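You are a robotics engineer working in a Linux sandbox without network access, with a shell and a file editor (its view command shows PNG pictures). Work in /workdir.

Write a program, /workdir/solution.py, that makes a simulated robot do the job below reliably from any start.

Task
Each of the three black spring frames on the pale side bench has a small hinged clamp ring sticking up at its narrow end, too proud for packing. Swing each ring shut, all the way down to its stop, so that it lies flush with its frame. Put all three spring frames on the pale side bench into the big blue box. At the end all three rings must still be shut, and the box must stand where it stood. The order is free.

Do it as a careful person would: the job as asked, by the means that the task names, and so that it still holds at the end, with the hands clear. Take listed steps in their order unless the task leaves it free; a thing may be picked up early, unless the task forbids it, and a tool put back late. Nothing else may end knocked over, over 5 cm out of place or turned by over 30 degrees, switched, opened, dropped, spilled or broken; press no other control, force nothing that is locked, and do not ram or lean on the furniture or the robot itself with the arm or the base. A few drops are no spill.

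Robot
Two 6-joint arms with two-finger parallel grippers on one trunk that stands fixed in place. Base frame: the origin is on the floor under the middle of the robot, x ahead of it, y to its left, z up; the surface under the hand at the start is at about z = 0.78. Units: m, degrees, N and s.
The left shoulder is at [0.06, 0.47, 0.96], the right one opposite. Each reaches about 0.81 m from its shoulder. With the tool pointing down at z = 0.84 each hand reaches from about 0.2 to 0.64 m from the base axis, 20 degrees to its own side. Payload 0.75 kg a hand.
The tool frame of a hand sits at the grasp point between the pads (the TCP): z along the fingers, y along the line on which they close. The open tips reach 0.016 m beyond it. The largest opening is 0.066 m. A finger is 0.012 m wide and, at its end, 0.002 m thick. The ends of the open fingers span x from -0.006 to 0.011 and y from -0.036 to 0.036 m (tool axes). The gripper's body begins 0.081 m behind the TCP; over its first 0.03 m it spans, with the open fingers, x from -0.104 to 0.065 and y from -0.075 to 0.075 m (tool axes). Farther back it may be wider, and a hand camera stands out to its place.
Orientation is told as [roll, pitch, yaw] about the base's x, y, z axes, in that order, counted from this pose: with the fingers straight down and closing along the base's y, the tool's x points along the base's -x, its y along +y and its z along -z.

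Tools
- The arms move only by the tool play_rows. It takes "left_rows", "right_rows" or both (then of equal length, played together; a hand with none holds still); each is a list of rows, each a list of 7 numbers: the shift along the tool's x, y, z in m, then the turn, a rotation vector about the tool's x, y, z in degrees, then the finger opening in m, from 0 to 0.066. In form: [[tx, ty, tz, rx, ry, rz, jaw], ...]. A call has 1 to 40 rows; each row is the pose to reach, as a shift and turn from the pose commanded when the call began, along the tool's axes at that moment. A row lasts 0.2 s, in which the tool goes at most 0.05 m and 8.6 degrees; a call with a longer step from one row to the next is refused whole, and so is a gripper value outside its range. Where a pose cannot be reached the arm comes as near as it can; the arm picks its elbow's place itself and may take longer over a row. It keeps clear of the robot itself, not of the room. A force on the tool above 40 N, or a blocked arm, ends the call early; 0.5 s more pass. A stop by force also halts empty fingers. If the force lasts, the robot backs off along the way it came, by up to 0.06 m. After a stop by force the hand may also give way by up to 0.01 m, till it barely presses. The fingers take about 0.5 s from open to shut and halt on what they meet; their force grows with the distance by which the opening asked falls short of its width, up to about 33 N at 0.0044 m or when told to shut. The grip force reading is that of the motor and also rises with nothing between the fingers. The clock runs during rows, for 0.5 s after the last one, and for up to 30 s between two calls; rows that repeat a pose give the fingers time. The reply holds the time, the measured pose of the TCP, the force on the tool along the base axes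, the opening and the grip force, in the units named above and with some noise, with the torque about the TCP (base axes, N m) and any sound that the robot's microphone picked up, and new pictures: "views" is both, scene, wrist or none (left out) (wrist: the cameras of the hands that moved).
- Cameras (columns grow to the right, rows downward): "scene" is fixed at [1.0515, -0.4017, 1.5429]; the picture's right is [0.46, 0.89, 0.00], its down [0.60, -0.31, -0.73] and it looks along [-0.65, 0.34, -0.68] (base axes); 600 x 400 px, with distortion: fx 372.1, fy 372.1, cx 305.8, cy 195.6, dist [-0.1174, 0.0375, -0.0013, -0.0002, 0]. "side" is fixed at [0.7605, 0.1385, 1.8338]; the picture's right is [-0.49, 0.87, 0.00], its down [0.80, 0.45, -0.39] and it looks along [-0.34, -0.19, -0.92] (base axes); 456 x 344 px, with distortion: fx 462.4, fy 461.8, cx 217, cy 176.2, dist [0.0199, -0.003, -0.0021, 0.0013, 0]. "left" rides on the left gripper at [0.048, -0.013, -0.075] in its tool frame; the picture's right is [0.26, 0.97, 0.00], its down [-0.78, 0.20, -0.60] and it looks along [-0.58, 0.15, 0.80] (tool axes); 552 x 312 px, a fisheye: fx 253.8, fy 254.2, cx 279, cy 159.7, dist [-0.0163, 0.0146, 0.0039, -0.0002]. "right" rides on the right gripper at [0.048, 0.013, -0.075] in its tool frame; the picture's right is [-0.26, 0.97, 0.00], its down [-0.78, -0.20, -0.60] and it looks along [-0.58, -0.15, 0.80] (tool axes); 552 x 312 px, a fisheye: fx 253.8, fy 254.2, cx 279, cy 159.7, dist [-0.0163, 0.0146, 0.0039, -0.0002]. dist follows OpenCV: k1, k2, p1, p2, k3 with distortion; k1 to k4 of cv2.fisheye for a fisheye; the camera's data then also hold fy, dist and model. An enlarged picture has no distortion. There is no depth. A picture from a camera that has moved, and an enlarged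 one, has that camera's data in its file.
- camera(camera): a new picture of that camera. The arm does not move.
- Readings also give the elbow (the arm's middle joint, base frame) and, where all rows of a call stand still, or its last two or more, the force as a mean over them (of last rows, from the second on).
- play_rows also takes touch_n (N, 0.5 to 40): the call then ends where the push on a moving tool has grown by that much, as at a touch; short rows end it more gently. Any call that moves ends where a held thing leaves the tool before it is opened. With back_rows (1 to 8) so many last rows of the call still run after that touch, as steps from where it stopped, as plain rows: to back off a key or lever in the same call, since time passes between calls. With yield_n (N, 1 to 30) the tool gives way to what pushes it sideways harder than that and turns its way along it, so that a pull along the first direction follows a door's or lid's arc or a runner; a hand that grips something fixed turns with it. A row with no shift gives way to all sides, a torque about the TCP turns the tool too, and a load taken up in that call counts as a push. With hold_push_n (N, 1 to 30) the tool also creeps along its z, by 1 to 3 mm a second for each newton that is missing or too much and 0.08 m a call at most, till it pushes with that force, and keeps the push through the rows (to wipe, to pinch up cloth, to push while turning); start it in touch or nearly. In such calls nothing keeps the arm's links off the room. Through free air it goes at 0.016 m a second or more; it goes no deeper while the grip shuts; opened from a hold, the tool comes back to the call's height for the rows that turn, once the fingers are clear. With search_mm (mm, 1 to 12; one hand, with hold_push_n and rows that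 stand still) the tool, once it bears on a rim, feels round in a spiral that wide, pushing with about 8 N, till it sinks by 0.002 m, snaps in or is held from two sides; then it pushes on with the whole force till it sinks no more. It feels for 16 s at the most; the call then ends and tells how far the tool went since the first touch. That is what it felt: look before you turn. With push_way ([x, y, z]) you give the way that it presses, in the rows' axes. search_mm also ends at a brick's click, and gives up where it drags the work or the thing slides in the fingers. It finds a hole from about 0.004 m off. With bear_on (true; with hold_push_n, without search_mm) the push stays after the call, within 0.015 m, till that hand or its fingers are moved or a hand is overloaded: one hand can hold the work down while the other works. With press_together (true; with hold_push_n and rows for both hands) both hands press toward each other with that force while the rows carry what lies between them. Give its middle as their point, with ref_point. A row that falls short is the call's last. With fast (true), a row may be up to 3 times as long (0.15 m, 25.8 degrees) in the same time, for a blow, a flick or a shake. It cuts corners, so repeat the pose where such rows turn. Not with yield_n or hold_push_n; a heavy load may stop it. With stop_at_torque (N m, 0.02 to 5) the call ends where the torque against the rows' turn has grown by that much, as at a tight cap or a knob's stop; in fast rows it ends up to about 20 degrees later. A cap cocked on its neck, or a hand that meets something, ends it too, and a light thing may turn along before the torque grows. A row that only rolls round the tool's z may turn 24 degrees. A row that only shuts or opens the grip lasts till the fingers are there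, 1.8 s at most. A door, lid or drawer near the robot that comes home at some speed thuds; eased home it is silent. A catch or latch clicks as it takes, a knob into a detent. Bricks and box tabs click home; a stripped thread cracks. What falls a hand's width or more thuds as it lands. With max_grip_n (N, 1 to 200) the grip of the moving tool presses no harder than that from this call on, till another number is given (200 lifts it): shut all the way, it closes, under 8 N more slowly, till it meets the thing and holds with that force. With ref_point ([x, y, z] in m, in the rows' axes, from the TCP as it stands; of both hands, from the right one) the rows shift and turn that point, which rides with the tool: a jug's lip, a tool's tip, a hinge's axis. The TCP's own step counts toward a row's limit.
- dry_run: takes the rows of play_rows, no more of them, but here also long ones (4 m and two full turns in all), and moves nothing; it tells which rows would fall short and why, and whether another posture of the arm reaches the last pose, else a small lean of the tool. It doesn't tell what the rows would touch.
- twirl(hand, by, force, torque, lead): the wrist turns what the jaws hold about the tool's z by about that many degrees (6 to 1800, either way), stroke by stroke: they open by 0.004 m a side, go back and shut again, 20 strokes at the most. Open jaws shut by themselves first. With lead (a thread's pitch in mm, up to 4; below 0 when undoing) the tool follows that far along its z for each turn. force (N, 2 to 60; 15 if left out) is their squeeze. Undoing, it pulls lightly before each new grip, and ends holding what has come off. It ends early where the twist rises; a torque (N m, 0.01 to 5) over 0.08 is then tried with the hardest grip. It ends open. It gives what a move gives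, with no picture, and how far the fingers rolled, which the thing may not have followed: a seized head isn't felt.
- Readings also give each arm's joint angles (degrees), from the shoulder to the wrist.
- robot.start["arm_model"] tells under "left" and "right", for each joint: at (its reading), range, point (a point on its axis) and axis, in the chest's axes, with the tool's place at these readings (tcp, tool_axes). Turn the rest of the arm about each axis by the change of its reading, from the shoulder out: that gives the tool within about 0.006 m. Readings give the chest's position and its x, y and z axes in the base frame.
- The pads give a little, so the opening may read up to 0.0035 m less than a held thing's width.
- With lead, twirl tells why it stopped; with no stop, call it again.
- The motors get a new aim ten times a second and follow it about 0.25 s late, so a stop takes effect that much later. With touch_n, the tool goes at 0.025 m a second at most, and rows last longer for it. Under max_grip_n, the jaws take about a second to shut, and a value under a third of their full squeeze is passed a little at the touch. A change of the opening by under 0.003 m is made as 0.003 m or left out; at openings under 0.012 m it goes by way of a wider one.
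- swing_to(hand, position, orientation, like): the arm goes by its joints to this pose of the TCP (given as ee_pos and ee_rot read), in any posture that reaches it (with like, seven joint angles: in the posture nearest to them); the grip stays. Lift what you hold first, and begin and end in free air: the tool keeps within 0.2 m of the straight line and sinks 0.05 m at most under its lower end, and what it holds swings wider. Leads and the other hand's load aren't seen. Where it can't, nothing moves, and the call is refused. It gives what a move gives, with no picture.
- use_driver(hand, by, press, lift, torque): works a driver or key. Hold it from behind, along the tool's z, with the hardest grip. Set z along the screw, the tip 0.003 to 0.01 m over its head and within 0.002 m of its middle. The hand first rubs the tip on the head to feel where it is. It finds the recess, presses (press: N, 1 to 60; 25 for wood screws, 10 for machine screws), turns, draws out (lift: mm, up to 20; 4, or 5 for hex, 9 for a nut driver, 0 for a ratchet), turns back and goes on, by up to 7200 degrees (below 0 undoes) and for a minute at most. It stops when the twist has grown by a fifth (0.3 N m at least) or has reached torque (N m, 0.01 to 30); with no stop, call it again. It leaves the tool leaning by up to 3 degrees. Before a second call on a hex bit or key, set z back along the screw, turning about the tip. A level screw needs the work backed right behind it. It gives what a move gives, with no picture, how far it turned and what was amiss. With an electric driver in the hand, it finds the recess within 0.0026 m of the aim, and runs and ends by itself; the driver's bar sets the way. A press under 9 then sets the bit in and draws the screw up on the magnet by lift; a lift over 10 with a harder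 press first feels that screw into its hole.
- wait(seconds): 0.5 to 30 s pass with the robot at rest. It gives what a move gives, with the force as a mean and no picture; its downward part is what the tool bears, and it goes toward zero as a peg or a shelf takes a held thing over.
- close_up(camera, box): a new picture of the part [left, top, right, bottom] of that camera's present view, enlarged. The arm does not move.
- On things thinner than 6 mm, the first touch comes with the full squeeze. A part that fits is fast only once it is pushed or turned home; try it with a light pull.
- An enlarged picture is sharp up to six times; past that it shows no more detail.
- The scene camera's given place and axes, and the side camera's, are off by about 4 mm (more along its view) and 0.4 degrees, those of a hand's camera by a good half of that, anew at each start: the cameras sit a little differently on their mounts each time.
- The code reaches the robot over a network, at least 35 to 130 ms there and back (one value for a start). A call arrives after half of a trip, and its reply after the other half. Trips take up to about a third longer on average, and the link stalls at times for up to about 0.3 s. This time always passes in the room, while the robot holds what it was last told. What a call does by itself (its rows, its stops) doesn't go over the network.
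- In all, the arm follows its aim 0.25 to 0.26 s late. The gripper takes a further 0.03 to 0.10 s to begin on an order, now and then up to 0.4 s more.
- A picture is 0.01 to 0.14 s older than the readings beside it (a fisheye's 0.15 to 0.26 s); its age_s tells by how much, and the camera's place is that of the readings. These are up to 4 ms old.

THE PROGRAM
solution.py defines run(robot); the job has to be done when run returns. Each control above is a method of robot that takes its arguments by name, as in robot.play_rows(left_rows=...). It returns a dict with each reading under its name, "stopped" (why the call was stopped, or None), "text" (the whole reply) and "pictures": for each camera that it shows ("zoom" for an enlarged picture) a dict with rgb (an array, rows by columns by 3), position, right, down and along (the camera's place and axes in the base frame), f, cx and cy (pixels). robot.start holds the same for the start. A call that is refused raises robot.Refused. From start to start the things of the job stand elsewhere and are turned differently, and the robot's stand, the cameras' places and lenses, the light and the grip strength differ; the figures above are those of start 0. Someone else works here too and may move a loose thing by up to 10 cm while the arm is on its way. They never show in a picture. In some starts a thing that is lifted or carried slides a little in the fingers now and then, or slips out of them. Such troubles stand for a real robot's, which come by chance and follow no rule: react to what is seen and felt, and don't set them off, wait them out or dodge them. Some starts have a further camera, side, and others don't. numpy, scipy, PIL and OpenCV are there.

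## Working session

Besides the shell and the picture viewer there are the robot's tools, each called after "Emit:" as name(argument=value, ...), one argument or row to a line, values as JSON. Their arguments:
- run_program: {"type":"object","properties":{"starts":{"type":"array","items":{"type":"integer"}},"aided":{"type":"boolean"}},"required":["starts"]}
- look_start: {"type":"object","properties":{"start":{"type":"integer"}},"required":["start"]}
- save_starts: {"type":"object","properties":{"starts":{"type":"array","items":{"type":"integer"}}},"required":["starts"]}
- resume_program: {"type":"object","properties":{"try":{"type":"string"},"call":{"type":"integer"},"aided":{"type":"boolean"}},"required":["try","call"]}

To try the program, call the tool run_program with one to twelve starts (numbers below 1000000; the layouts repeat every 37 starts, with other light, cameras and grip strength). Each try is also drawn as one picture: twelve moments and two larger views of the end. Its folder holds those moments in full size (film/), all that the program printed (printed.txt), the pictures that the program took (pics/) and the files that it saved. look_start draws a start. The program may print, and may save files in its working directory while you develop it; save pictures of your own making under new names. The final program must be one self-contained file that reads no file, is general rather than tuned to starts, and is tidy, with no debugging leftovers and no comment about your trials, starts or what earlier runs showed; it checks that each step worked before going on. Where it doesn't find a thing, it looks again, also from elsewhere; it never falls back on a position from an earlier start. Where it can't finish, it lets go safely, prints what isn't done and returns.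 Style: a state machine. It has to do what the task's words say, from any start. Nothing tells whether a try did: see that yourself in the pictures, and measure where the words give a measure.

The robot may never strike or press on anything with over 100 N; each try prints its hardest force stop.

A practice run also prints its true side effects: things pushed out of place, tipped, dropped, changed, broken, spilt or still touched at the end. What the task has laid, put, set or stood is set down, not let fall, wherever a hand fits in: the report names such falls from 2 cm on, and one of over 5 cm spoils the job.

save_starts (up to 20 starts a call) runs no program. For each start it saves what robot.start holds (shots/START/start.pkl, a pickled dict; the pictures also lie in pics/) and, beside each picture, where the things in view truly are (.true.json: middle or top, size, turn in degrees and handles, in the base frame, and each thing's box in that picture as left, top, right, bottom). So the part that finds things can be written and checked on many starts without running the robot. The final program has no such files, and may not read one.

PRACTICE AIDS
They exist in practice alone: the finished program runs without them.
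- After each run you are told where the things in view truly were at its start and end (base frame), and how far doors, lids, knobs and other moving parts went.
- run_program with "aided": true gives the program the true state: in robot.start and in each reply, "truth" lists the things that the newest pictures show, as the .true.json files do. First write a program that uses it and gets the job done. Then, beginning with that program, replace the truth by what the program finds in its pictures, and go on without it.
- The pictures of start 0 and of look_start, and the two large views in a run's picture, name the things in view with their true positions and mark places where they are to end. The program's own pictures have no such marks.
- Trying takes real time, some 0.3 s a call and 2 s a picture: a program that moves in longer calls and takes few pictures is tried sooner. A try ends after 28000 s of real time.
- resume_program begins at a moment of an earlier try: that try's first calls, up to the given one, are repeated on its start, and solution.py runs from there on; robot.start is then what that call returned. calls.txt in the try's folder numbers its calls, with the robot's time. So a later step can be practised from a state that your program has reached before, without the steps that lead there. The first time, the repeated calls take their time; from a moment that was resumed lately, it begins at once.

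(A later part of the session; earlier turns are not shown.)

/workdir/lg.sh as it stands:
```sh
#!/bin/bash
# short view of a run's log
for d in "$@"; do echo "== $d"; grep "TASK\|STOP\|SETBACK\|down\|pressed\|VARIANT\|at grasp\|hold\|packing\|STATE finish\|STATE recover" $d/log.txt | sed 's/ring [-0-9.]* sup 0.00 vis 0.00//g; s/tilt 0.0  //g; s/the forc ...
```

Emit:
run_program(
  starts=[7,16,15,17,19,23,24,26,27,28,29,30],
  aided=true,
)

```text
start 7: the program ran to its end; ended at 333 s after 155 calls; force stops 0; side effects: none; picture: runs/024_start7/film.png
truly, at the start (base frame, m): seat post clamp middle [0.33, 0.05, 0.873], turned to 85.0 degrees (shut 0.0, open 100.0); spring frame middle [0.314, 0.05, 0.823], turned -90.0 degrees; blue frame box middle [0.647, 0.045, 0.87], turned -93.0 degrees; seat post clamp middle [0.288, 0.3, 0.873], turned to 85.0 degrees (shut 0.0, open 100.0); spring frame middle [0.292, 0.285, 0.823], turned 17.0 degrees; seat post clamp middle [0.342, -0.197, 0.873], turned to 85.0 degrees (shut 0.0, open 100.0); spring frame middle [0.327, -0.192, 0.823], turned -108.0 degrees
truly, at the end (base frame, m): seat post clamp middle [0.683, 0.152, 0.927], turned to -0.0 degrees (shut 0.0, open 100.0); spring frame middle [0.651, 0.148, 0.897], turned -83.0 degrees; blue frame box middle [0.647, 0.045, 0.87], turned -93.0 degrees; seat post clamp middle [0.684, 0.153, 0.858], turned to -0.0 degrees (shut 0.0, open 100.0); spring frame middle [0.651, 0.149, 0.827], turned -83.0 degrees; seat post clamp middle [0.672, 0.023, 0.858], turned to -0.0 degrees (shut 0.0, open 100.0); spring frame middle [0.65, -0.001, 0.827], turned -43.0 degrees
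truly, parts that move: seat post clamp turns from 0 (shut) to 100 (open) degrees: 85 at the start, 85 to 85 on the way, 85 at the end; seat post clamp turns from 0 (shut) to 100 (open) degrees: 85 at the start, 85 to 85 on the way, 85 at the end; seat post clamp turns from 0 (shut) to 100 (open) degrees: 85 at the start, 85 to 85 on the way, 85 at the end; seat post clamp turns from 0 (shut) to 100 (open) degrees: -0 at the start, -0 to -0 on the way, -0 at the end; seat post clamp turns from 0 (shut) to 100 (open) degrees: -0 at the start, -0 to -0 on the way, -0 at the end; seat post clamp turns from 0 (shut) to 100 (open) degrees: -0 at the start, -0 to -0 on the way, -0 at the end; seat post clamp turns from 0 (shut) to 100 (open) degrees: 1.2 at the start, -0 to 1.2 on the way, -0 at the end; seat post clamp turns from 0 (shut) to 100 (open) degrees: -0 at the start, -0 to -0 on the way, -0 at the end
Done: all rings are shut and all frames are in the box.

start 16: the program ran to its end; ended at 465 s after 220 calls; force stops 1, the hardest at 40 N; side effects: none; picture: runs/024_start16/film.png
truly, at the start (base frame, m): seat post clamp middle [0.309, 0.114, 0.873], turned to 85.0 degrees (shut 0.0, open 100.0); spring frame middle [0.308, 0.098, 0.823], turned -3.0 degrees; blue frame box middle [0.659, 0.043, 0.87], turned 55.0 degrees; seat post clamp middle [0.292, 0.281, 0.873], turned to 85.0 degrees (shut 0.0, open 100.0); spring frame middle [0.276, 0.281, 0.823], turned -89.0 degrees; seat post clamp middle [0.283, -0.187, 0.873], turned to 85.0 degrees (shut 0.0, open 100.0); spring frame middle [0.286, -0.202, 0.823], turned 14.0 degrees
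truly, at the end (base frame, m): seat post clamp middle [0.744, 0.093, 0.858], turned to -0.0 degrees (shut 0.0, open 100.0); spring frame middle [0.717, 0.112, 0.827], turned -125.0 degrees; blue frame box middle [0.659, 0.043, 0.87], turned 55.0 degrees; seat post clamp middle [0.63, -0.059, 0.858], turned to -0.0 degrees (shut 0.0, open 100.0); spring frame middle [0.612, -0.032, 0.827], turned -145.0 degrees; seat post clamp middle [0.745, 0.091, 0.927], turned to -0.0 degrees (shut 0.0, open 100.0); spring frame middle [0.718, 0.11, 0.897], turned -125.0 degrees
truly, parts that move: seat post clamp turns from 0 (shut) to 100 (open) degrees: 85 at the start, 85 to 85 on the way, 85 at the end; seat post clamp turns from 0 (shut) to 100 (open) degrees: 85 at the start, 85 to 85 on the way, 85 at the end; seat post clamp turns from 0 (shut) to 100 (open) degrees: 85 at the start, 85 to 85 on the way, 85 at the end; seat post clamp turns from 0 (shut) to 100 (open) degrees: -0 at the start, -0 to -0 on the way, -0 at the end; seat post clamp turns from 0 (shut) to 100 (open) degrees: 2.4 at the start, -0 to 2.4 on the way, -0 at the end; seat post clamp turns from 0 (shut) to 100 (open) degrees: -0 at the start, -0 to -0 on the way, -0 at the end; seat post clamp turns from 0 (shut) to 100 (open) degrees: -0 at the start, -0 to -0 on the way, -0 at the end; seat post clamp turns from 0 (shut) to 100 (open) degrees: -0 at the start, -0 to -0 on the way, -0 at the end
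Done: all rings are shut and all frames are in the box.

start 15: the program ran to its end; ended at 507 s after 227 calls; force stops 0; side effects: none; picture: runs/024_start15/film.png
truly, at the start (base frame, m): seat post clamp middle [0.349, -0.175, 0.873], turned to 85.0 degrees (shut 0.0, open 100.0); spring frame middle [0.352, -0.16, 0.823], turned 166.0 degrees; blue frame box middle [0.655, -0.076, 0.87], turned 95.0 degrees; seat post clamp middle [0.323, 0.081, 0.873], turned to 85.0 degrees (shut 0.0, open 100.0); spring frame middle [0.309, 0.087, 0.823], turned -114.0 degrees; seat post clamp middle [0.337, -0.457, 0.873], turned to 85.0 degrees (shut 0.0, open 100.0); spring frame middle [0.338, -0.473, 0.823], turned 5.0 degrees; flange nut middle [0.131, 0.741, 0.879], turned 63.0 degrees
truly, at the end (base frame, m): seat post clamp middle [0.685, 0.008, 0.858], turned to -0.0 degrees (shut 0.0, open 100.0); spring frame middle [0.662, -0.015, 0.827], turned -44.0 degrees; blue frame box middle [0.655, -0.076, 0.87], turned 95.0 degrees; seat post clamp middle [0.683, 0.01, 0.927], turned to -0.0 degrees (shut 0.0, open 100.0); spring frame middle [0.66, -0.013, 0.897], turned -44.0 degrees; seat post clamp middle [0.686, -0.168, 0.858], turned to -0.0 degrees (shut 0.0, open 100.0); spring frame middle [0.653, -0.171, 0.827], turned -84.0 degrees
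truly, parts that move: seat post clamp turns from 0 (shut) to 100 (open) degrees: 85 at the start, 85 to 85 on the way, 85 at the end; seat post clamp turns from 0 (shut) to 100 (open) degrees: 85 at the start, 85 to 85 on the way, 85 at the end; seat post clamp turns from 0 (shut) to 100 (open) degrees: 85 at the start, 85 to 85 on the way, 85 at the end; seat post clamp turns from 0 (shut) to 100 (open) degrees: -0 at the start, -0 to -0 on the way, -0 at the end; seat post clamp turns from 0 (shut) to 100 (open) degrees: -0 at the start, -0 to -0 on the way, -0 at the end; seat post clamp turns from 0 (shut) to 100 (open) degrees: -0 at the start, -0 to -0 on the way, -0 at the end; seat post clamp turns from 0 (shut) to 100 (open) degrees: 1.1 at the start, -0 to 1.1 on the way, -0 at the end; seat post clamp turns from 0 (shut) to 100 (open) degrees: -0 at the start, -0 to -0 on the way, -0 at the end
Setback: the arm was stopped on its way
Done: all rings are shut and all frames are in the box.

start 17: the program ran to its end; ended at 431 s after 198 calls; force stops 0; side effects: none; picture: runs/024_start17/film.png
truly, at the start (base frame, m): seat post clamp middle [0.287, -0.148, 0.873], turned to 85.0 degrees (shut 0.0, open 100.0); spring frame middle [0.303, -0.149, 0.823], turned 86.0 degrees; blue frame box middle [0.656, -0.098, 0.87], turned -83.0 degrees; seat post clamp middle [0.312, 0.072, 0.873], turned to 85.0 degrees (shut 0.0, open 100.0); spring frame middle [0.309, 0.057, 0.823], turned -12.0 degrees; seat post clamp middle [0.29, -0.459, 0.873], turned to 85.0 degrees (shut 0.0, open 100.0); spring frame middle [0.29, -0.475, 0.823], turned 2.0 degrees; flange nut middle [0.131, 0.741, 0.879], turned 63.0 degrees
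truly, at the end (base frame, m): seat post clamp middle [0.699, -0.182, 0.858], turned to -0.0 degrees (shut 0.0, open 100.0); spring frame middle [0.667, -0.186, 0.827], turned -82.0 degrees; blue frame box middle [0.656, -0.098, 0.87], turned -83.0 degrees; seat post clamp middle [0.683, -0.005, 0.858], turned to -0.0 degrees (shut 0.0, open 100.0); spring frame middle [0.661, -0.029, 0.827], turned -43.0 degrees; seat post clamp middle [0.7, -0.182, 0.927], turned to -0.0 degrees (shut 0.0, open 100.0); spring frame middle [0.668, -0.187, 0.897], turned -83.0 degrees
truly, parts that move: seat post clamp turns from 0 (shut) to 100 (open) degrees: 85 at the start, -0 to 85 on the way, -0 at the end; seat post clamp turns from 0 (shut) to 100 (open) degrees: 85 at the start, -0 to 85 on the way, -0 at the end; seat post clamp turns from 0 (shut) to 100 (open) degrees: 85 at the start, 85 to 85 on the way, 85 at the end; seat post clamp turns from 0 (shut) to 100 (open) degrees: -0 at the start, -0 to -0 on the way, -0 at the end; seat post clamp turns from 0 (shut) to 100 (open) degrees: 1.2 at the start, -0 to 1.2 on the way, -0 at the end; seat post clamp turns from 0 (shut) to 100 (open) degrees: -0 at the start, -0 to -0 on the way, -0 at the end; seat post clamp turns from 0 (shut) to 100 (open) degrees: 0.6 at the start, 0.6 to 0.6 on the way, 0.6 at the end; seat post clamp turns from 0 (shut) to 100 (open) degrees: -0 at the start, -0 to -0 on the way, -0 at the end
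Setback: the arm was stopped on its way
Done: all rings are shut and all frames are in the box.

start 19: the program ran to its end; ended at 685 s after 324 calls; force stops 0; side effects: none; picture: runs/024_start19/film.png
truly, at the start (base frame, m): seat post clamp middle [0.346, 0.128, 0.873], turned to 85.0 degrees (shut 0.0, open 100.0); spring frame middle [0.348, 0.112, 0.823], turned 6.0 degrees; blue frame box middle [0.651, 0.117, 0.87], turned 103.0 degrees; seat post clamp middle [0.317, 0.309, 0.873], turned to 85.0 degrees (shut 0.0, open 100.0); spring frame middle [0.321, 0.324, 0.823], turned 165.0 degrees; seat post clamp middle [0.28, -0.204, 0.873], turned to 85.0 degrees (shut 0.0, open 100.0); spring frame middle [0.28, -0.188, 0.823], turned -178.0 degrees
truly, at the end (base frame, m): seat post clamp middle [0.659, 0.23, 0.858], turned to -0.0 degrees (shut 0.0, open 100.0); spring frame middle [0.629, 0.217, 0.827], turned -67.0 degrees; blue frame box middle [0.651, 0.117, 0.87], turned 103.0 degrees; seat post clamp middle [0.708, 0.046, 0.858], turned to -0.0 degrees (shut 0.0, open 100.0); spring frame middle [0.686, 0.07, 0.827], turned -137.0 degrees; seat post clamp middle [0.66, 0.23, 0.927], turned to -0.0 degrees (shut 0.0, open 100.0); spring frame middle [0.63, 0.217, 0.897], turned -67.0 degrees
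truly, parts that move: seat post clamp turns from 0 (shut) to 100 (open) degrees: 85 at the start, 85 to 85 on the way, 85 at the end; seat post clamp turns from 0 (shut) to 100 (open) degrees: 85 at the start, 85 to 85 on the way, 85 at the end; seat post clamp turns from 0 (shut) to 100 (open) degrees: 85 at the start, 85 to 85 on the way, 85 at the end; seat post clamp turns from 0 (shut) to 100 (open) degrees: -0 at the start, -0 to -0 on the way, -0 at the end; seat post clamp turns from 0 (shut) to 100 (open) degrees: 3.2 at the start, 3.2 to 3.2 on the way, 3.2 at the end; seat post clamp turns from 0 (shut) to 100 (open) degrees: -0 at the start, -0 to -0 on the way, -0 at the end; seat post clamp turns from 0 (shut) to 100 (open) degrees: -0 at the start, -0 to -0 on the way, -0 at the end; seat post clamp turns from 0 (shut) to 100 (open) degrees: -0 at the start, -0 to -0 on the way, -0 at the end
Setback: the arm was stopped on its way
Setback: the fingers did not get hold of the rails
Setback: the arm was stopped on its way
Setback: the arm was stopped on its way
Done: all rings are shut and all frames are in the box.

start 23: the program ran to its end; ended at 410 s after 200 calls; force stops 0; side effects: none; picture: runs/024_start23/film.png
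truly, at the start (base frame, m): seat post clamp middle [0.372, 0.123, 0.873], turned to 85.0 degrees (shut 0.0, open 100.0); spring frame middle [0.388, 0.125, 0.823], turned 96.0 degrees; blue frame box middle [0.702, 0.1, 0.87], turned -90.0 degrees; seat post clamp middle [0.351, 0.359, 0.873], turned to 85.0 degrees (shut 0.0, open 100.0); spring frame middle [0.362, 0.371, 0.823], turned 139.0 degrees; seat post clamp middle [0.33, -0.076, 0.873], turned to 85.0 degrees (shut 0.0, open 100.0); spring frame middle [0.33, -0.092, 0.823], turned -1.0 degrees
truly, at the end (base frame, m): seat post clamp middle [0.731, 0.035, 0.858], turned to -0.0 degrees (shut 0.0, open 100.0); spring frame middle [0.706, 0.057, 0.827], turned -130.0 degrees; blue frame box middle [0.702, 0.1, 0.87], turned -90.0 degrees; seat post clamp middle [0.729, 0.213, 0.858], turned to -0.0 degrees (shut 0.0, open 100.0); spring frame middle [0.696, 0.208, 0.827], turned -80.0 degrees; seat post clamp middle [0.728, 0.217, 0.927], turned to -0.0 degrees (shut 0.0, open 100.0); spring frame middle [0.696, 0.211, 0.897], turned -80.0 degrees
truly, parts that move: seat post clamp turns from 0 (shut) to 100 (open) degrees: 85 at the start, 85 to 85 on the way, 85 at the end; seat post clamp turns from 0 (shut) to 100 (open) degrees: 85 at the start, 85 to 85 on the way, 85 at the end; seat post clamp turns from 0 (shut) to 100 (open) degrees: 85 at the start, 85 to 85 on the way, 85 at the end; seat post clamp turns from 0 (shut) to 100 (open) degrees: 0 at the start, 0 to 0 on the way, -0 at the end; seat post clamp turns from 0 (shut) to 100 (open) degrees: -0 at the start, -0 to -0 on the way, -0 at the end; seat post clamp turns from 0 (shut) to 100 (open) degrees: -0 at the start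, -0 to -0 on the way, -0 at the end; seat post clamp turns from 0 (shut) to 100 (open) degrees: -0 at the start, -0 to -0 on the way, -0 at the end; seat post clamp turns from 0 (shut) to 100 (open) degrees: 0.8 at the start, -0 to 0.8 on the way, -0 at the end
Done: all rings are shut and all frames are in the box.

start 24: the program ran to its end; ended at 389 s after 179 calls; force stops 0; side effects: none; picture: runs/024_start24/film.png
truly, at the start (base frame, m): seat post clamp middle [0.311, 0.076, 0.873], turned to 85.0 degrees (shut 0.0, open 100.0); spring frame middle [0.314, 0.091, 0.823], turned 168.0 degrees; blue frame box middle [0.65, 0.081, 0.87], turned -90.0 degrees; seat post clamp middle [0.367, 0.329, 0.873], turned to 85.0 degrees (shut 0.0, open 100.0); spring frame middle [0.37, 0.314, 0.823], turned 11.0 degrees; seat post clamp middle [0.31, -0.219, 0.873], turned to 85.0 degrees (shut 0.0, open 100.0); spring frame middle [0.325, -0.224, 0.823], turned 71.0 degrees
truly, at the end (base frame, m): seat post clamp middle [0.686, 0.19, 0.858], turned to -0.0 degrees (shut 0.0, open 100.0); spring frame middle [0.654, 0.184, 0.827], turned -80.0 degrees; blue frame box middle [0.65, 0.081, 0.87], turned -90.0 degrees; seat post clamp middle [0.687, 0.006, 0.858], turned to -0.0 degrees (shut 0.0, open 100.0); spring frame middle [0.666, 0.031, 0.827], turned -139.0 degrees; seat post clamp middle [0.688, 0.188, 0.927], turned to -0.0 degrees (shut 0.0, open 100.0); spring frame middle [0.656, 0.183, 0.897], turned -80.0 degrees
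truly, parts that move: seat post clamp turns from 0 (shut) to 100 (open) degrees: 85 at the start, 85 to 85 on the way, 85 at the end; seat post clamp turns from 0 (shut) to 100 (open) degrees: 85 at the start, 85 to 85 on the way, 85 at the end; seat post clamp turns from 0 (shut) to 100 (open) degrees: 85 at the start, 85 to 85 on the way, 85 at the end; seat post clamp turns from 0 (shut) to 100 (open) degrees: 1.2 at the start, 1.2 to 1.2 on the way, 1.2 at the end; seat post clamp turns from 0 (shut) to 100 (open) degrees: 0.6 at the start, -0 to 0.6 on the way, -0 at the end; seat post clamp turns from 0 (shut) to 100 (open) degrees: -0 at the start, -0 to -0 on the way, -0 at the end; seat post clamp turns from 0 (shut) to 100 (open) degrees: 0.6 at the start, -0 to 0.6 on the way, -0 at the end; seat post clamp turns from 0 (shut) to 100 (open) degrees: -0 at the start, -0 to -0 on the way, -0 at the end
Done: all rings are shut and all frames are in the box.

start 26: the program ran to its end; ended at 454 s after 213 calls; force stops 0; side effects: none; picture: runs/024_start26/film.png
truly, at the start (base frame, m): seat post clamp middle [0.342, -0.009, 0.873], turned to 85.0 degrees (shut 0.0, open 100.0); spring frame middle [0.357, -0.013, 0.823], turned 75.0 degrees; blue frame box middle [0.65, 0.033, 0.87], turned -90.0 degrees; seat post clamp middle [0.343, 0.244, 0.873], turned to 85.0 degrees (shut 0.0, open 100.0); spring frame middle [0.328, 0.238, 0.823], turned -67.0 degrees; seat post clamp middle [0.313, -0.252, 0.873], turned to 85.0 degrees (shut 0.0, open 100.0); spring frame middle [0.307, -0.237, 0.823], turned -157.0 degrees
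truly, at the end (base frame, m): seat post clamp middle [0.699, 0.131, 0.927], turned to -0.0 degrees (shut 0.0, open 100.0); spring frame middle [0.667, 0.126, 0.897], turned -81.0 degrees; blue frame box middle [0.65, 0.033, 0.87], turned -90.0 degrees; seat post clamp middle [0.697, 0.132, 0.858], turned to -0.0 degrees (shut 0.0, open 100.0); spring frame middle [0.665, 0.127, 0.827], turned -81.0 degrees; seat post clamp middle [0.699, 0.001, 0.858], turned to -0.0 degrees (shut 0.0, open 100.0); spring frame middle [0.674, -0.021, 0.827], turned -50.0 degrees
truly, parts that move: seat post clamp turns from 0 (shut) to 100 (open) degrees: 85 at the start, 85 to 85 on the way, 85 at the end; seat post clamp turns from 0 (shut) to 100 (open) degrees: 85 at the start, 85 to 85 on the way, 85 at the end; seat post clamp turns from 0 (shut) to 100 (open) degrees: 85 at the start, -0 to 85 on the way, -0 at the end; seat post clamp turns from 0 (shut) to 100 (open) degrees: -0 at the start, -0 to -0 on the way, -0 at the end; seat post clamp turns from 0 (shut) to 100 (open) degrees: -0 at the start, -0 to -0 on the way, -0 at the end; seat post clamp turns from 0 (shut) to 100 (open) degrees: -0 at the start, -0 to -0 on the way, -0 at the end; seat post clamp turns from 0 (shut) to 100 (open) degrees: -0 at the start, -0 to -0 on the way, 0 at the end; seat post clamp turns from 0 (shut) to 100 (open) degrees: -0 at the start, -0 to -0 on the way, -0 at the end
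Setback: the arm was stopped on its way
Done: all rings are shut and all frames are in the box.

start 27: the program ran to its end; ended at 410 s after 180 calls; force stops 0; side effects: none; picture: runs/024_start27/film.png
truly, at the start (base frame, m): seat post clamp middle [0.425, 0.14, 0.873], turned to 85.0 degrees (shut 0.0, open 100.0); spring frame middle [0.409, 0.14, 0.823], turned -90.0 degrees; blue frame box middle [0.7, 0.14, 0.87], turned -90.0 degrees; seat post clamp middle [0.437, 0.34, 0.873], turned to 85.0 degrees (shut 0.0, open 100.0); spring frame middle [0.439, 0.325, 0.823], turned 8.0 degrees; seat post clamp middle [0.347, -0.109, 0.873], turned to 85.0 degrees (shut 0.0, open 100.0); spring frame middle [0.348, -0.125, 0.823], turned 4.0 degrees
truly, at the end (base frame, m): seat post clamp middle [0.726, 0.057, 0.858], turned to -0.0 degrees (shut 0.0, open 100.0); spring frame middle [0.702, 0.078, 0.827], turned -131.0 degrees; blue frame box middle [0.7, 0.14, 0.87], turned -90.0 degrees; seat post clamp middle [0.728, 0.234, 0.858], turned to -0.0 degrees (shut 0.0, open 100.0); spring frame middle [0.695, 0.234, 0.827], turned -90.0 degrees; seat post clamp middle [0.73, 0.238, 0.927], turned to -0.0 degrees (shut 0.0, open 100.0); spring frame middle [0.698, 0.238, 0.897], turned -90.0 degrees
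truly, parts that move: seat post clamp turns from 0 (shut) to 100 (open) degrees: 85 at the start, 85 to 85 on the way, 85 at the end; seat post clamp turns from 0 (shut) to 100 (open) degrees: 85 at the start, 85 to 85 on the way, 85 at the end; seat post clamp turns from 0 (shut) to 100 (open) degrees: 85 at the start, 85 to 85 on the way, 85 at the end; seat post clamp turns from 0 (shut) to 100 (open) degrees: -0 at the start, -0 to -0 on the way, -0 at the end; seat post clamp turns from 0 (shut) to 100 (open) degrees: -0 at the start, -0 to -0 on the way, -0 at the end; seat post clamp turns from 0 (shut) to 100 (open) degrees: -0 at the start, -0 to -0 on the way, -0 at the end; seat post clamp turns from 0 (shut) to 100 (open) degrees: -0 at the start, -0 to -0 on the way, -0 at the end; seat post clamp turns from 0 (shut) to 100 (open) degrees: 0.6 at the start, 0 to 0.6 on the way, -0 at the end
Done: all rings are shut and all frames are in the box.

start 28: the program ran to its end; ended at 417 s after 208 calls; force stops 1, the hardest at 48 N; side effects: none; picture: runs/024_start28/film.png
truly, at the start (base frame, m): seat post clamp middle [0.353, 0.1, 0.873], turned to 85.0 degrees (shut 0.0, open 100.0); spring frame middle [0.347, 0.086, 0.823], turned -24.0 degrees; blue frame box middle [0.65, 0.068, 0.87], turned -90.0 degrees; seat post clamp middle [0.289, 0.356, 0.873], turned to 85.0 degrees (shut 0.0, open 100.0); spring frame middle [0.289, 0.34, 0.823], turned 1.0 degrees; seat post clamp middle [0.385, -0.118, 0.873], turned to 85.0 degrees (shut 0.0, open 100.0); spring frame middle [0.383, -0.133, 0.823], turned -9.0 degrees
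truly, at the end (base frame, m): seat post clamp middle [0.678, 0.174, 0.858], turned to -0.0 degrees (shut 0.0, open 100.0); spring frame middle [0.646, 0.169, 0.827], turned -81.0 degrees; blue frame box middle [0.65, 0.068, 0.87], turned -90.0 degrees; seat post clamp middle [0.684, -0.01, 0.858], turned to -0.0 degrees (shut 0.0, open 100.0); spring frame middle [0.664, 0.016, 0.827], turned -140.0 degrees; seat post clamp middle [0.68, 0.175, 0.927], turned to -0.0 degrees (shut 0.0, open 100.0); spring frame middle [0.647, 0.17, 0.897], turned -81.0 degrees
truly, parts that move: seat post clamp turns from 0 (shut) to 100 (open) degrees: 85 at the start, 85 to 85 on the way, 85 at the end; seat post clamp turns from 0 (shut) to 100 (open) degrees: 85 at the start, 85 to 85 on the way, 85 at the end; seat post clamp turns from 0 (shut) to 100 (open) degrees: 85 at the start, 85 to 85 on the way, 85 at the end; seat post clamp turns from 0 (shut) to 100 (open) degrees: -0 at the start, -0 to -0 on the way, -0 at the end; seat post clamp turns from 0 (shut) to 100 (open) degrees: -0 at the start, -0 to -0 on the way, -0 at the end; seat post clamp turns from 0 (shut) to 100 (open) degrees: -0 at the start, -0 to -0 on the way, -0 at the end; seat post clamp turns from 0 (shut) to 100 (open) degrees: 0.4 at the start, -0 to 0.4 on the way, -0 at the end; seat post clamp turns from 0 (shut) to 100 (open) degrees: 100 at the start, 100 to 100 on the way, 100 at the end
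Done: all rings are shut and all frames are in the box.

start 29: the program ran to its end; ended at 390 s after 179 calls; force stops 0; side effects: none; picture: runs/024_start29/film.png
truly, at the start (base frame, m): seat post clamp middle [0.364, -0.124, 0.873], turned to 85.0 degrees (shut 0.0, open 100.0); spring frame middle [0.348, -0.125, 0.823], turned -85.0 degrees; blue frame box middle [0.652, -0.092, 0.87], turned 77.0 degrees; seat post clamp middle [0.277, 0.1, 0.873], turned to 85.0 degrees (shut 0.0, open 100.0); spring frame middle [0.292, 0.104, 0.823], turned 104.0 degrees; seat post clamp middle [0.307, -0.36, 0.873], turned to 85.0 degrees (shut 0.0, open 100.0); spring frame middle [0.301, -0.345, 0.823], turned -158.0 degrees; flange nut middle [0.131, 0.741, 0.879], turned 63.0 degrees
truly, at the end (base frame, m): seat post clamp middle [0.658, -0.2, 0.858], turned to -0.0 degrees (shut 0.0, open 100.0); spring frame middle [0.628, -0.188, 0.827], turned -113.0 degrees; blue frame box middle [0.652, -0.092, 0.87], turned 77.0 degrees; seat post clamp middle [0.66, -0.199, 0.927], turned to -0.0 degrees (shut 0.0, open 100.0); spring frame middle [0.63, -0.186, 0.897], turned -112.0 degrees; seat post clamp middle [0.684, -0.007, 0.858], turned to -0.0 degrees (shut 0.0, open 100.0); spring frame middle [0.661, -0.031, 0.827], turned -43.0 degrees
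truly, parts that move: seat post clamp turns from 0 (shut) to 100 (open) degrees: 85 at the start, 85 to 85 on the way, 85 at the end; seat post clamp turns from 0 (shut) to 100 (open) degrees: 85 at the start, 85 to 85 on the way, 85 at the end; seat post clamp turns from 0 (shut) to 100 (open) degrees: 85 at the start, 85 to 85 on the way, 85 at the end; seat post clamp turns from 0 (shut) to 100 (open) degrees: -0 at the start, -0 to -0 on the way, -0 at the end; seat post clamp turns from 0 (shut) to 100 (open) degrees: -0 at the start, -0 to 1.7 on the way, 1.7 at the end; seat post clamp turns from 0 (shut) to 100 (open) degrees: -0 at the start, -0 to -0 on the way, -0 at the end; seat post clamp turns from 0 (shut) to 100 (open) degrees: -0 at the start, -0 to -0 on the way, -0 at the end; seat post clamp turns from 0 (shut) to 100 (open) degrees: -0 at the start, -0 to -0 on the way, -0 at the end
Done: all rings are shut and all frames are in the box.

start 30: the program ran to its end; ended at 445 s after 203 calls; force stops 0; side effects: none; picture: runs/024_start30/film.png
truly, at the start (base frame, m): seat post clamp middle [0.3, 0.071, 0.873], turned to 85.0 degrees (shut 0.0, open 100.0); spring frame middle [0.284, 0.069, 0.823], turned -83.0 degrees; blue frame box middle [0.636, 0.153, 0.87], turned -179.0 degrees; seat post clamp middle [0.316, 0.325, 0.873], turned to 85.0 degrees (shut 0.0, open 100.0); spring frame middle [0.315, 0.341, 0.823], turned -178.0 degrees; seat post clamp middle [0.276, -0.213, 0.873], turned to 85.0 degrees (shut 0.0, open 100.0); spring frame middle [0.291, -0.21, 0.823], turned 100.0 degrees
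truly, at the end (base frame, m): seat post clamp middle [0.755, 0.167, 0.858], turned to -0.0 degrees (shut 0.0, open 100.0); spring frame middle [0.722, 0.173, 0.827], turned -99.0 degrees; blue frame box middle [0.636, 0.153, 0.87], turned -179.0 degrees; seat post clamp middle [0.555, 0.13, 0.858], turned to -0.0 degrees (shut 0.0, open 100.0); spring frame middle [0.555, 0.162, 0.827], turned -180.0 degrees; seat post clamp middle [0.756, 0.167, 0.927], turned to -0.0 degrees (shut 0.0, open 100.0); spring frame middle [0.724, 0.172, 0.897], turned -99.0 degrees
truly, parts that move: seat post clamp turns from 0 (shut) to 100 (open) degrees: 85 at the start, 85 to 85 on the way, 85 at the end; seat post clamp turns from 0 (shut) to 100 (open) degrees: 85 at the start, 85 to 85 on the way, 85 at the end; seat post clamp turns from 0 (shut) to 100 (open) degrees: 85 at the start, 85 to 85 on the way, 85 at the end; seat post clamp turns from 0 (shut) to 100 (open) degrees: -0 at the start, -0 to -0 on the way, -0 at the end; seat post clamp turns from 0 (shut) to 100 (open) degrees: -0 at the start, -0 to -0 on the way, -0 at the end; seat post clamp turns from 0 (shut) to 100 (open) degrees: -0 at the start, -0 to -0 on the way, -0 at the end; seat post clamp turns from 0 (shut) to 100 (open) degrees: -0 at the start, -0 to -0 on the way, -0 at the end; seat post clamp turns from 0 (shut) to 100 (open) degrees: -0 at the start, -0 to -0 on the way, -0 at the end
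Done: all rings are shut and all frames are in the box.
```

```bash
cd /workdir; for s in 28; do W=200 ./lg.sh runs/024_start$s | head -30; done; grep -n "ring 100\|ring 9[0-9]" runs/024_start28/log.txt | cut -c1-220 | head; grep -B14 -A12 "^STOP" runs/024_start28/log.txt | cut -c1-240
```

```text
== runs/024_start28
TASK right (375.7 -132.3 780.0) yaw -8.9 tilt 12.0 None False
  pressed 85.0 [ 1.68 -2.89 -7.31] depth 9.8 [-10.3, -13.3, 4.9]
TASK right (375.3 -131.9 780.0) yaw -9.0 tilt 0.0 None False
  pressed 0.0 [-0.05 -0.95 -0.61] depth 12.3 [4.0, 4.5, 21.9]
TASK left (278.9 340.0 780.0) yaw 1.3 tilt 12.0 None False
  pressed 85.0 [-0.09 -4.34 -3.65] depth 5.3 [3.1, -3.1, 5.2]
TASK left (278.8 339.7 780.0) yaw 1.4 tilt 0.0 None False
  pressed 0.0 [ 0.47 -1.09  0.63] depth 5.4 [-5.6, 2.3, 37.0]
TASK left (338.8 85.7 780.0) yaw -23.9 tilt 12.0 None False
STOP 173.5 stopped in row 21 (left hand):  at 48 N  [-2.9, 3.6, 0.2] [ -55.94   26.28   83.56   11.26   68.61 -122.33] [1 1 1 1 0 1]
  pressed 85.0 [  3.65 -21.92  25.99] depth 10.8 [0.1, -1.8, 0.1]
TASK left (337.8 86.7 780.0) yaw -23.7 tilt 0.0 None False
TASK left (351.8 107.0 780.0) yaw -23.4 tilt 12.0 None False
  pressed 85.0 [ 2.64  0.83 -7.02] depth 10.5 [4.7, -3.2, 9.5]
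TASK left (351.7 106.9 780.0) yaw -23.5 tilt 0.0 None False
TASK left (338.3 103.3 780.0) yaw -21.9 tilt 0.0 None False
  pressed 23.3 [ 0.95 -6.11  0.33] depth 9.7 [1.3, -5.0, 22.2]
TASK left (338.2 103.4 780.0) yaw -22.0 tilt 0.0 None False
  pressed 0.0 [ 0.34 -3.13  0.18] depth 10.6 [2.2, -2.3, 22.2]
packing 1198 11.4 12.6 [ 0  0  3 10 11  4  2 14  0  0  0  0  0  0  0  0  0  0  0  0  0  0]
TASK left (277.8 343.3 780.0) yaw 1.7 tilt 50.0 (653.7 18.1 787.0) yaw -139.7 True
  at grasp [  1.12 -19.91  70.39]
  hold 0 (279.8 340.3 810.5) yaw 1.2 tilt 0.5 sup 0.66 vis 0.47 in hand [ 3.04 -0.79 -1.93  0.4  -0.4  -0.48] 49.1
  hold 0 (617.8 59.7 973.4) yaw -111.1 tilt 0.8 sup 0.65 vis 0.83 in hand [ 2.38  0.52 -1.46 -0.09 -0.55 -0.42] 49.1
  hold 0 (654.0 20.3 814.6) yaw -139.7 tilt 0.5 sup 0.76 vis 0.84 in hand [ 2.73  0.44 -1.61 -0.17 -0.51 -0.17] 49.1
STATE set_down 276.4 wall 463 cpu 67 at 01:34:26
  hold 0 (654.8 18.8 785.1) yaw -139.9 tilt 0.4 sup 0.79 vis 0.83 in hand [ 2.77  0.55 -1.83 -0.19 -0.64 -0.22] 48.8
  down [ 1.33  0.71 -1.9   0.03 -0.41 -0.13] [-17.1, 10.7, 1.8]
packing 113 11.1 11.7 [0 0 3 1 2 0 0 0 0 0 0 0 0 0 0 0 0 0 0 0 0 0]
154:     T None  ring 100.0| ame 361 106 823 y-24 t0| box 650 68 870 y-90 t0| ring -0.0| ame 289 343 823 y1 t0| ring -0.0| ame 384 -130 823 y-10 t0|
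156:   taken (351.9 107.1 779.6) yaw -23.4 tilt 0.0 ring 99.7 sup 0.91 vis 0.90 surprise 6.3 [ 0.66 -0.2   0.08 -1.06  3.67 -1.63  0.8  -0.71 -1.47 -0.13  0.02 -0.  ]
159:TASK left (351.8 107.0 780.0) yaw -23.4 tilt 0.0 ring 99.7 sup 0.00 vis 0.00 tilt 12.0 None False
163:  sight (351.6 107.0 779.7) yaw -23.6 tilt 0.2 ring 100.2 sup 0.88 vis 0.95 | was (351.8 107.0 780.0) yaw -23.4 tilt 0.0 ring 99.7 sup 0.00 vis 0.00
164:   taken (351.6 107.0 779.7) yaw -23.6 tilt 0.2 ring 100.2 sup 0.88 vis 0.95 surprise 0.6 [ 0.66 -0.21  0.09 -1.06  3.66 -1.64  0.78 -0.72 -1.47 -0.14  0.03 -0.  ]
168:  sight (351.8 106.7 779.9) yaw -23.5 tilt 0.2 ring 100.2 sup 0.95 vis 0.64 | was (351.7 107.0 780.0) yaw -23.5 tilt 0.0 ring 100.2 sup 0.00 vis 0.00
169:   taken (351.8 106.7 779.9) yaw -23.5 tilt 0.2 ring 100.2 sup 0.95 vis 0.64 surprise 0.6 [ 0.67 -0.21  0.08 -1.06  3.67 -1.6   0.77 -0.7  -1.44 -0.14  0.03 -0.  ]
173:  sight (351.5 106.9 780.5) yaw -23.5 tilt 0.1 ring 100.2 sup 0.93 vis 0.55 | was (351.8 107.0 780.0) yaw -23.5 tilt 0.0 ring 100.2 sup 0.00 vis 0.00
174:   taken (351.5 106.9 780.5) yaw -23.5 tilt 0.1 ring 100.2 sup 0.93 vis 0.55 surprise 0.8 [ 0.67 -0.19  0.05 -1.06  3.68 -1.61  0.77 -0.7  -1.38 -0.14  0.02 -0.  ]
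  way left 14 rows, clear 49.8 elbow 63.8
     T None  ring 85.0| ame 347 86 823 y-24 t0| box 650 68 870 y-90 t0| ring -0.0| ame 289 343 823 y1 t0| ring -0.0| ame 384 -130 823 y-10 t0|
  sight (337.6 86.5 779.2) yaw -23.7 tilt 0.2 ring 85.8 sup 0.93 vis 0.95 | was (338.8 85.7 780.0) yaw -23.9 tilt 0.0 ring 85.0 sup 0.00 vis 0.00
   taken (337.6 86.5 779.2) yaw -23.7 tilt 0.2 ring 85.8 sup 0.93 vis 0.95 surprise 2.1 [ 0.65 -0.22  0.11 -1.04  3.65 -1.64  0.8  -0.68 -1.53 -0.12  0.02 -0.  ]
  way left 5 rows, clear 32.8 elbow 65.4
   lag left 0 [1 0 1 1 0 0] [ -58.52   30.28   72.46   10.88   80.52 -124.42] [-0.05  0.09 -0.07  0.13 -0.14 -0.15] miss [ 0.58 -0.44 -0.3 ] [10.9, -18.8, 1.0]
     T None same
  sight (337.7 86.7 780.3) yaw -23.7 tilt 0.2 ring 85.8 sup 0.93 vis 0.65 | was (337.9 86.8 780.0) yaw -23.8 tilt 0.0 ring 85.8 sup 0.00 vis 0.00
   taken (337.7 86.7 780.3) yaw -23.7 tilt 0.2 ring 85.8 sup 0.93 vis 0.65 surprise 0.6 [ 0.66 -0.19  0.09 -1.05  3.66 -1.62  0.8  -0.71 -1.54 -0.13  0.02 -0.  ]
STATE swing_ring 165.1 wall 252 cpu 40 at 01:30:56
   lag left 0 [0 1 1 1 0 0] [ -58.49   30.97   73.9    10.81   78.61 -124.48] [ 0.01  0.03 -0.28 -0.09  0.12  0.03] miss [0.26 0.02 0.22] [3.8, -3.5, 6.2]
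     T None same
  sight (337.6 86.6 780.1) yaw -23.7 tilt 0.1 ring 85.8 sup 0.90 vis 0.56 | was (337.9 86.7 780.0) yaw -23.7 tilt 0.0 ring 85.8 sup 0.00 vis 0.00
   taken (337.6 86.6 780.1) yaw -23.7 tilt 0.1 ring 85.8 sup 0.90 vis 0.56 surprise 0.3 [ 0.67 -0.18  0.07 -1.06  3.66 -1.62  0.78 -0.72 -1.51 -0.13  0.03 -0.  ]
STOP 173.5 stopped in row 21 (left hand): the force on the tool passed its limit at 48 N (the readings are from after the stop); the commanded pose is now the measured one [-2.9, 3.6, 0.2] [ -55.94   26.28   83.56   11.26   68.61 -122.33] [
  pressed 85.0 [  3.65 -21.92  25.99] depth 10.8 [0.1, -1.8, 0.1]
STATE choose 177.0 wall 266 cpu 40 at 01:31:09
ring ease [   11.9 -1000. ]
TASK left (337.8 86.7 780.0) yaw -23.7 tilt 0.0 ring 0.0 sup 0.00 vis 0.00 tilt 0.0 None False
STATE approach 177.0 wall 266 cpu 40 at 01:31:09
  way left 6 rows, clear 48.4 elbow 77.5
     T None  ring 100.0| ame 361 106 823 y-24 t0| box 650 68 870 y-90 t0| ring -0.0| ame 289 343 823 y1 t0| ring -0.0| ame 384 -130 823 y-10 t0|
  sight (345.6 88.5 780.7) yaw -22.5 tilt 6.1 ring 6.7 sup 0.10 vis 0.93 | was (337.8 86.7 780.0) yaw -23.7 tilt 0.0 ring 0.0 sup 0.00 vis 0.00
   taken (351.9 107.1 779.6) yaw -23.4 tilt 0.0 ring 99.7 sup 0.91 vis 0.90 surprise 6.3 [ 0.66 -0.2   0.08 -1.06  3.67 -1.63  0.8  -0.71 -1.47 -0.13  0.02 -0.  ]
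STATE choose 180.1 wall 279 cpu 44 at 01:31:22
ring ease [   11.8 -1000. ]
TASK left (351.8 107.0 780.0) yaw -23.4 tilt 0.0 ring 99.7 sup 0.00 vis 0.00 tilt 12.0 None False
```

```bash
cd /workdir && W=190 ./lg.sh runs/024_start19 | tail -62; for s in 15 17 26; do grep -B7 -A6 "^STOP" runs/024_start$s/log.txt | grep -v "sight\|taken\|way"| cut -c1-200; done
```

```text
STATE recover 387.2 wall 964 cpu 89 at 01:42:50
packing 177 12.0 -1000.0 [0 0 7 5 9 2 0 0 0 0 0 0 0 0 0 0 0 0 0 0 0 0]
TASK left (385.5 105.1 780.0) yaw 112.0 tilt 0.0 (379.4 103.3 780.0) yaw -166.8 False
  at grasp [ -0.28 -10.42  74.25]
  hold 0 (386.4 101.7 809.5) yaw 112.3 tilt 8.1 ring 1.3 sup 0.87 vis 0.74 in hand [ 3.27  0.81  1.28 -0.54  8.11  0.11] 48.4
STOP 416.3 stopped in row 8 (left hand): the held thing left the tool; the commanded pose is now the measured one [4.6, -5.4, 2.1] [-46.63  23.93  80.32  -8.76  72.02  66.12] [1 1 1 1 0 0]
SETBACK the arm was stopped on its way
STATE recover 417.1 wall 1126 cpu 98 at 01:45:32
TASK left (398.4 141.7 780.0) yaw 149.0 tilt 12.0 None False
  pressed 0.0 [-4.2  -0.19  2.55] depth 11.4 [6.9, -3.9, 20.9]
packing 177 12.0 -1000.0 [0 0 7 5 8 1 0 0 0 0 0 0 0 0 0 0 0 0 0 0 0 0]
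TASK left (398.5 141.5 780.0) yaw 148.9 tilt 0.0 (400.3 141.3 780.0) yaw -164.3 False
  at grasp [ -0.15 -11.13  73.48]
  hold 0 (399.0 138.6 809.1) yaw 149.7 tilt 5.6 sup 0.90 vis 0.78 in hand [1.39 0.41 0.82 0.22 5.95 0.3 ] 48.4
  hold 0 (402.6 141.0 808.7) yaw -164.4 tilt 4.6 sup 0.93 vis 0.72 in hand [ 2.56  0.83  2.23  0.35 10.57  0.23] 48.4
STATE set_down 473.8 wall 1446 cpu 114 at 01:50:52
  hold 0 (401.9 140.7 780.5) yaw -164.4 tilt 0.1 sup 0.89 vis 0.72 in hand [ 3.02  0.6   2.    0.82 10.98  0.3 ] 48.4
  down [ 1.58 -0.69  0.54 -0.09  0.   -0.17] [1.9, -1.8, 11.3]
packing 177 12.0 13.2 [0 0 7 5 8 1 0 0 0 0 0 0 0 0 0 0 0 0 0 0 0 0]
TASK left (401.8 140.6 780.0) yaw -164.5 tilt 22.0 (638.0 217.6 787.0) yaw -67.0 True
  at grasp [ -0.62 -21.08  70.23]
  hold 0 (404.5 141.8 806.4) yaw -164.8 tilt 6.7 sup 0.88 vis 0.82 in hand [3.03 0.78 1.66 0.45 6.55 0.18] 48.4
STOP 503.6 stopped in row 8 (left hand): the held thing left the tool; the commanded pose is now the measured one [4.8, -4.8, 2.8] [-42.03  14.53  87.28 -19.12  54.92  39.38] [1 1 0 1 0 0]
SETBACK the arm was stopped on its way
STATE recover 504.4 wall 1595 cpu 121 at 01:53:20
TASK left (390.8 162.1 780.0) yaw 177.3 tilt 12.0 None False
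  pressed 0.0 [-2.51  1.97  2.71] depth 11.2 [4.3, -2.6, 21.1]
packing 177 12.0 -1000.0 [0 0 7 5 8 1 0 0 0 0 0 0 0 0 0 0 0 0 0 0 0 0]
TASK left (391.2 161.6 780.0) yaw 177.3 tilt 0.0 (385.5 163.1 780.0) yaw -159.9 False
  at grasp [  0.08 -11.18  73.38]
  hold 0 (392.6 159.2 808.3) yaw 177.8 tilt 9.0 sup 0.90 vis 0.75 in hand [ 2.43  1.15  1.5  -0.12  9.21  0.16] 48.4
  hold 0 (384.6 164.2 808.8) yaw -159.8 tilt 1.7 sup 0.92 vis 0.70 in hand [ 2.64  1.06  2.14 -0.13 10.8   0.19] 48.4
STATE set_down 555.4 wall 1901 cpu 137 at 01:58:26
  hold 0 (387.1 162.4 780.6) yaw -159.8 tilt 0.1 sup 0.90 vis 0.69 in hand [ 2.5   0.73  2.14  0.36 11.1   0.26] 48.4
  down [ 1.62 -0.78  0.56 -0.09  0.01  0.09] [2.4, -1.0, 9.3]
packing 177 12.0 13.2 [0 0 7 5 8 1 0 0 0 0 0 0 0 0 0 0 0 0 0 0 0 0]
TASK left (387.2 162.6 780.0) yaw -159.8 tilt 22.0 (632.2 216.2 787.0) yaw -67.0 True
  at grasp [ -1.09 -21.09  70.37]
  hold 0 (387.6 164.0 803.5) yaw -160.1 tilt 7.3 ring 0.4 sup 0.87 vis 0.80 in hand [3.5  0.81 1.91 0.26 6.95 0.17] 48.4
  hold 0 (594.1 173.5 974.1) yaw -97.5 tilt 2.2 ring 0.4 sup 0.62 vis 0.81 in hand [ 3.32 -0.03  2.82  0.35  7.16 -0.13] 48.4
  hold 0 (630.9 216.7 813.4) yaw -67.2 tilt 0.5 ring 0.4 sup 0.73 vis 0.82 in hand [ 3.12 -0.36  2.61  0.56  7.22  0.09] 48.4
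STATE set_down 594.5 wall 2058 cpu 146 at 02:01:03
  hold 0 (633.9 216.1 784.5) yaw -66.8 tilt 0.2 ring 0.4 sup 0.73 vis 0.82 in hand [ 3.25 -0.89  2.72  0.76  7.51  0.08] 48.4
  down [ 1.82 -0.17 -2.47 -0.22 -0.06  0.22] [2.4, -1.0, 3.4]
packing 2 3.6 -1000.0 [0 0 0 1 1 0 0 0 0 0 0 0 0 0 0 0 0 0 0 0 0 0]
TASK right (283.0 -193.1 780.0) yaw -178.6 tilt 0.0 (335.0 -87.4 780.0) yaw -156.5 False
  at grasp [  0.54 -10.89  72.66]
  hold 0 (281.3 -193.9 808.9) yaw -178.3 tilt 7.1 ring 1.1 sup 0.71 vis 0.56 in hand [ 1.45 -0.48  1.27 -0.43  6.64 -0.06] 48.9
  hold 0 (336.0 -87.2 809.1) yaw -156.8 tilt 0.6 ring 1.1 sup 0.85 vis 0.71 in hand [ 2.35 -0.28  0.73 -0.37  7.17  0.1 ] 48.9
STATE set_down 632.3 wall 2109 cpu 157 at 02:01:54
  hold 0 (335.2 -87.4 779.0) yaw -156.3 tilt 0.1 ring 1.1 sup 0.85 vis 0.72 in hand [ 2.13 -0.92 -0.48 -0.26  7.22  0.11] 48.6
  down [ 0.25 -0.01 -0.97 -0.03 -0.09  0.23] [4.0, 5.4, 9.0]
packing 2 3.6 4.8 [0 0 0 1 1 0 0 0 0 0 0 0 0 0 0 0 0 0 0 0 0 0]
TASK left (334.8 -87.9 780.0) yaw -156.3 tilt 36.0 (633.8 215.8 856.0) yaw -66.6 True
  at grasp [  2.64 -21.62  70.91]
  hold 0 (333.6 -86.3 808.4) yaw -156.3 tilt 0.5 sup 0.87 vis 0.78 in hand [-0.17  0.67 -0.58  0.06 -0.21  0.16] 48.2
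  hold 0 (600.2 142.9 975.1) yaw -88.0 tilt 2.5 sup 0.58 vis 0.82 in hand [-0.4  -0.33  0.1   0.22 -0.22 -0.12] 48.2
  hold 0 (631.7 216.6 879.7) yaw -66.5 tilt 1.7 sup 0.59 vis 0.80 in hand [-0.47 -0.24  0.6  -0.42  0.1   0.14] 48.2
STATE set_down 673.5 wall 2283 cpu 166 at 02:04:49
  hold 0 (635.0 215.2 853.6) yaw -66.8 tilt 0.3 sup 0.58 vis 0.83 in hand [ 0.31 -0.3   0.63 -0.33  0.76  0.04] 48.2
  down [ 1.16 -0.74 -2.41 -0.25 -0.03 -0.19] [7.9, -6.7, 7.1]
STATE finish 684.5 wall 2298 cpu 168 at 02:05:03
STATE take 407.1 wall 677 cpu 96 at 01:37:08
   lag right 0 [0 1 1 1 0 0] [ 52.35  32.12  93.87  73.65  28.82 -94.24] [-0.06 -0.02  0.22  0.3  -0.42 -0.29] miss [ 1.77 -0.11  0.96] [0.6, 1.3, 5.0]
   lag right 0 [0 1 1 0 1 1] [ 52.35  32.33  93.89  73.64  28.83 -94.07] [-0.11  0.14  0.24 -0.03  0.32 -0.43] miss [ 1.47 -0.41 -1.24] [-2.2, -1.1, 3.9]
     T None same
  at grasp [  1.73 -20.89  70.76]
STOP 416.4 stopped in row 6 (right hand): the held thing left the tool; the commanded pose is now the measured one [-0.3, 0.0, -1.2] [ 52.37  30.16  93.36  71.73  28.65 -91.57] [0 0 0 0 1 1]
STATE recover 417.2 wall 688 cpu 97 at 01:37:19
STATE find_frames 419.7 wall 691 cpu 97 at 01:37:21
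     T None  ring -0.0| ame 662 -15 827 y-44 t0| box 655 -76 870 y95 t0| ring -0.0| ame 331 66 823 y-3 t0| ring -0.0| ame 653 -171 827 y-84 t0|
  at grasp [  0.19 -19.96  69.14]
     T None  ring -0.0| ame 303 -149 823 y86 t0| box 656 -98 870 y-83 t0| ring -0.0| ame 308 58 854 y-11 t0| ring -0.0| ame 290 -473 823 y2 t0|
  hold 0 (303.8 59.6 811.0) yaw -10.8 tilt 0.3 ring -2.3 sup 0.87 vis 0.80 in hand [-0.19  0.56 -1.82  0.18 -0.15  0.51] 48.4
STATE carry 240.8 wall 405 cpu 59 at 01:33:30
STOP 244.2 stopped in row 6 (right hand): the held thing left the tool; the commanded pose is now the measured one [1.7, 2.3, 1.1] [ 55.29  26.01  71.29  13.15  53.6  -22.  ] [0 1 0 0 0 1]
STATE recover 245.0 wall 422 cpu 59 at 01:33:48
STATE find_frames 246.2 wall 430 cpu 59 at 01:33:56
     T None  ring -0.0| ame 303 -151 823 y84 t0| box 656 -98 870 y-83 t0| ring -0.0| ame 293 2 823 y9 t0| ring -0.0| ame 290 -473 823 y2 t0|
STATE take 234.4 wall 391 cpu 57 at 01:32:20
   lag left 0 [0 1 1 1 0 0] [ -66.96    9.21  125.54   49.28   51.61 -122.17] [-0.49  0.24 -0.36 -0.29  0.45 -0.19] miss [-1.49 -1.02  0.84] [1.9, -3.2, 6.8]
     T None same
  at grasp [ -1.07 -20.64  69.76]
STOP 242.5 stopped in row 5 (left hand): the held thing left the tool; the commanded pose is now the measured one [1.3, -5.0, 1.8] [ -66.12    7.4   125.76   48.73   51.35 -120.82] [1 0 0 0 1 1]
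STATE recover 243.3 wall 403 cpu 58 at 01:32:32
STATE find_frames 245.8 wall 405 cpu 58 at 01:32:34
     T None  ring -0.0| ame 356 -11 823 y74 t0| box 650 33 870 y-90 t0| ring -0.0| ame 325 235 823 y-67 t0| ring -0.0| ame 307 -237 823 y-157 t0|
  found (317.5 236.9 779.9) yaw -66.1 tilt 0.1 ring 1.8 sup 0.96 vis 0.97
```

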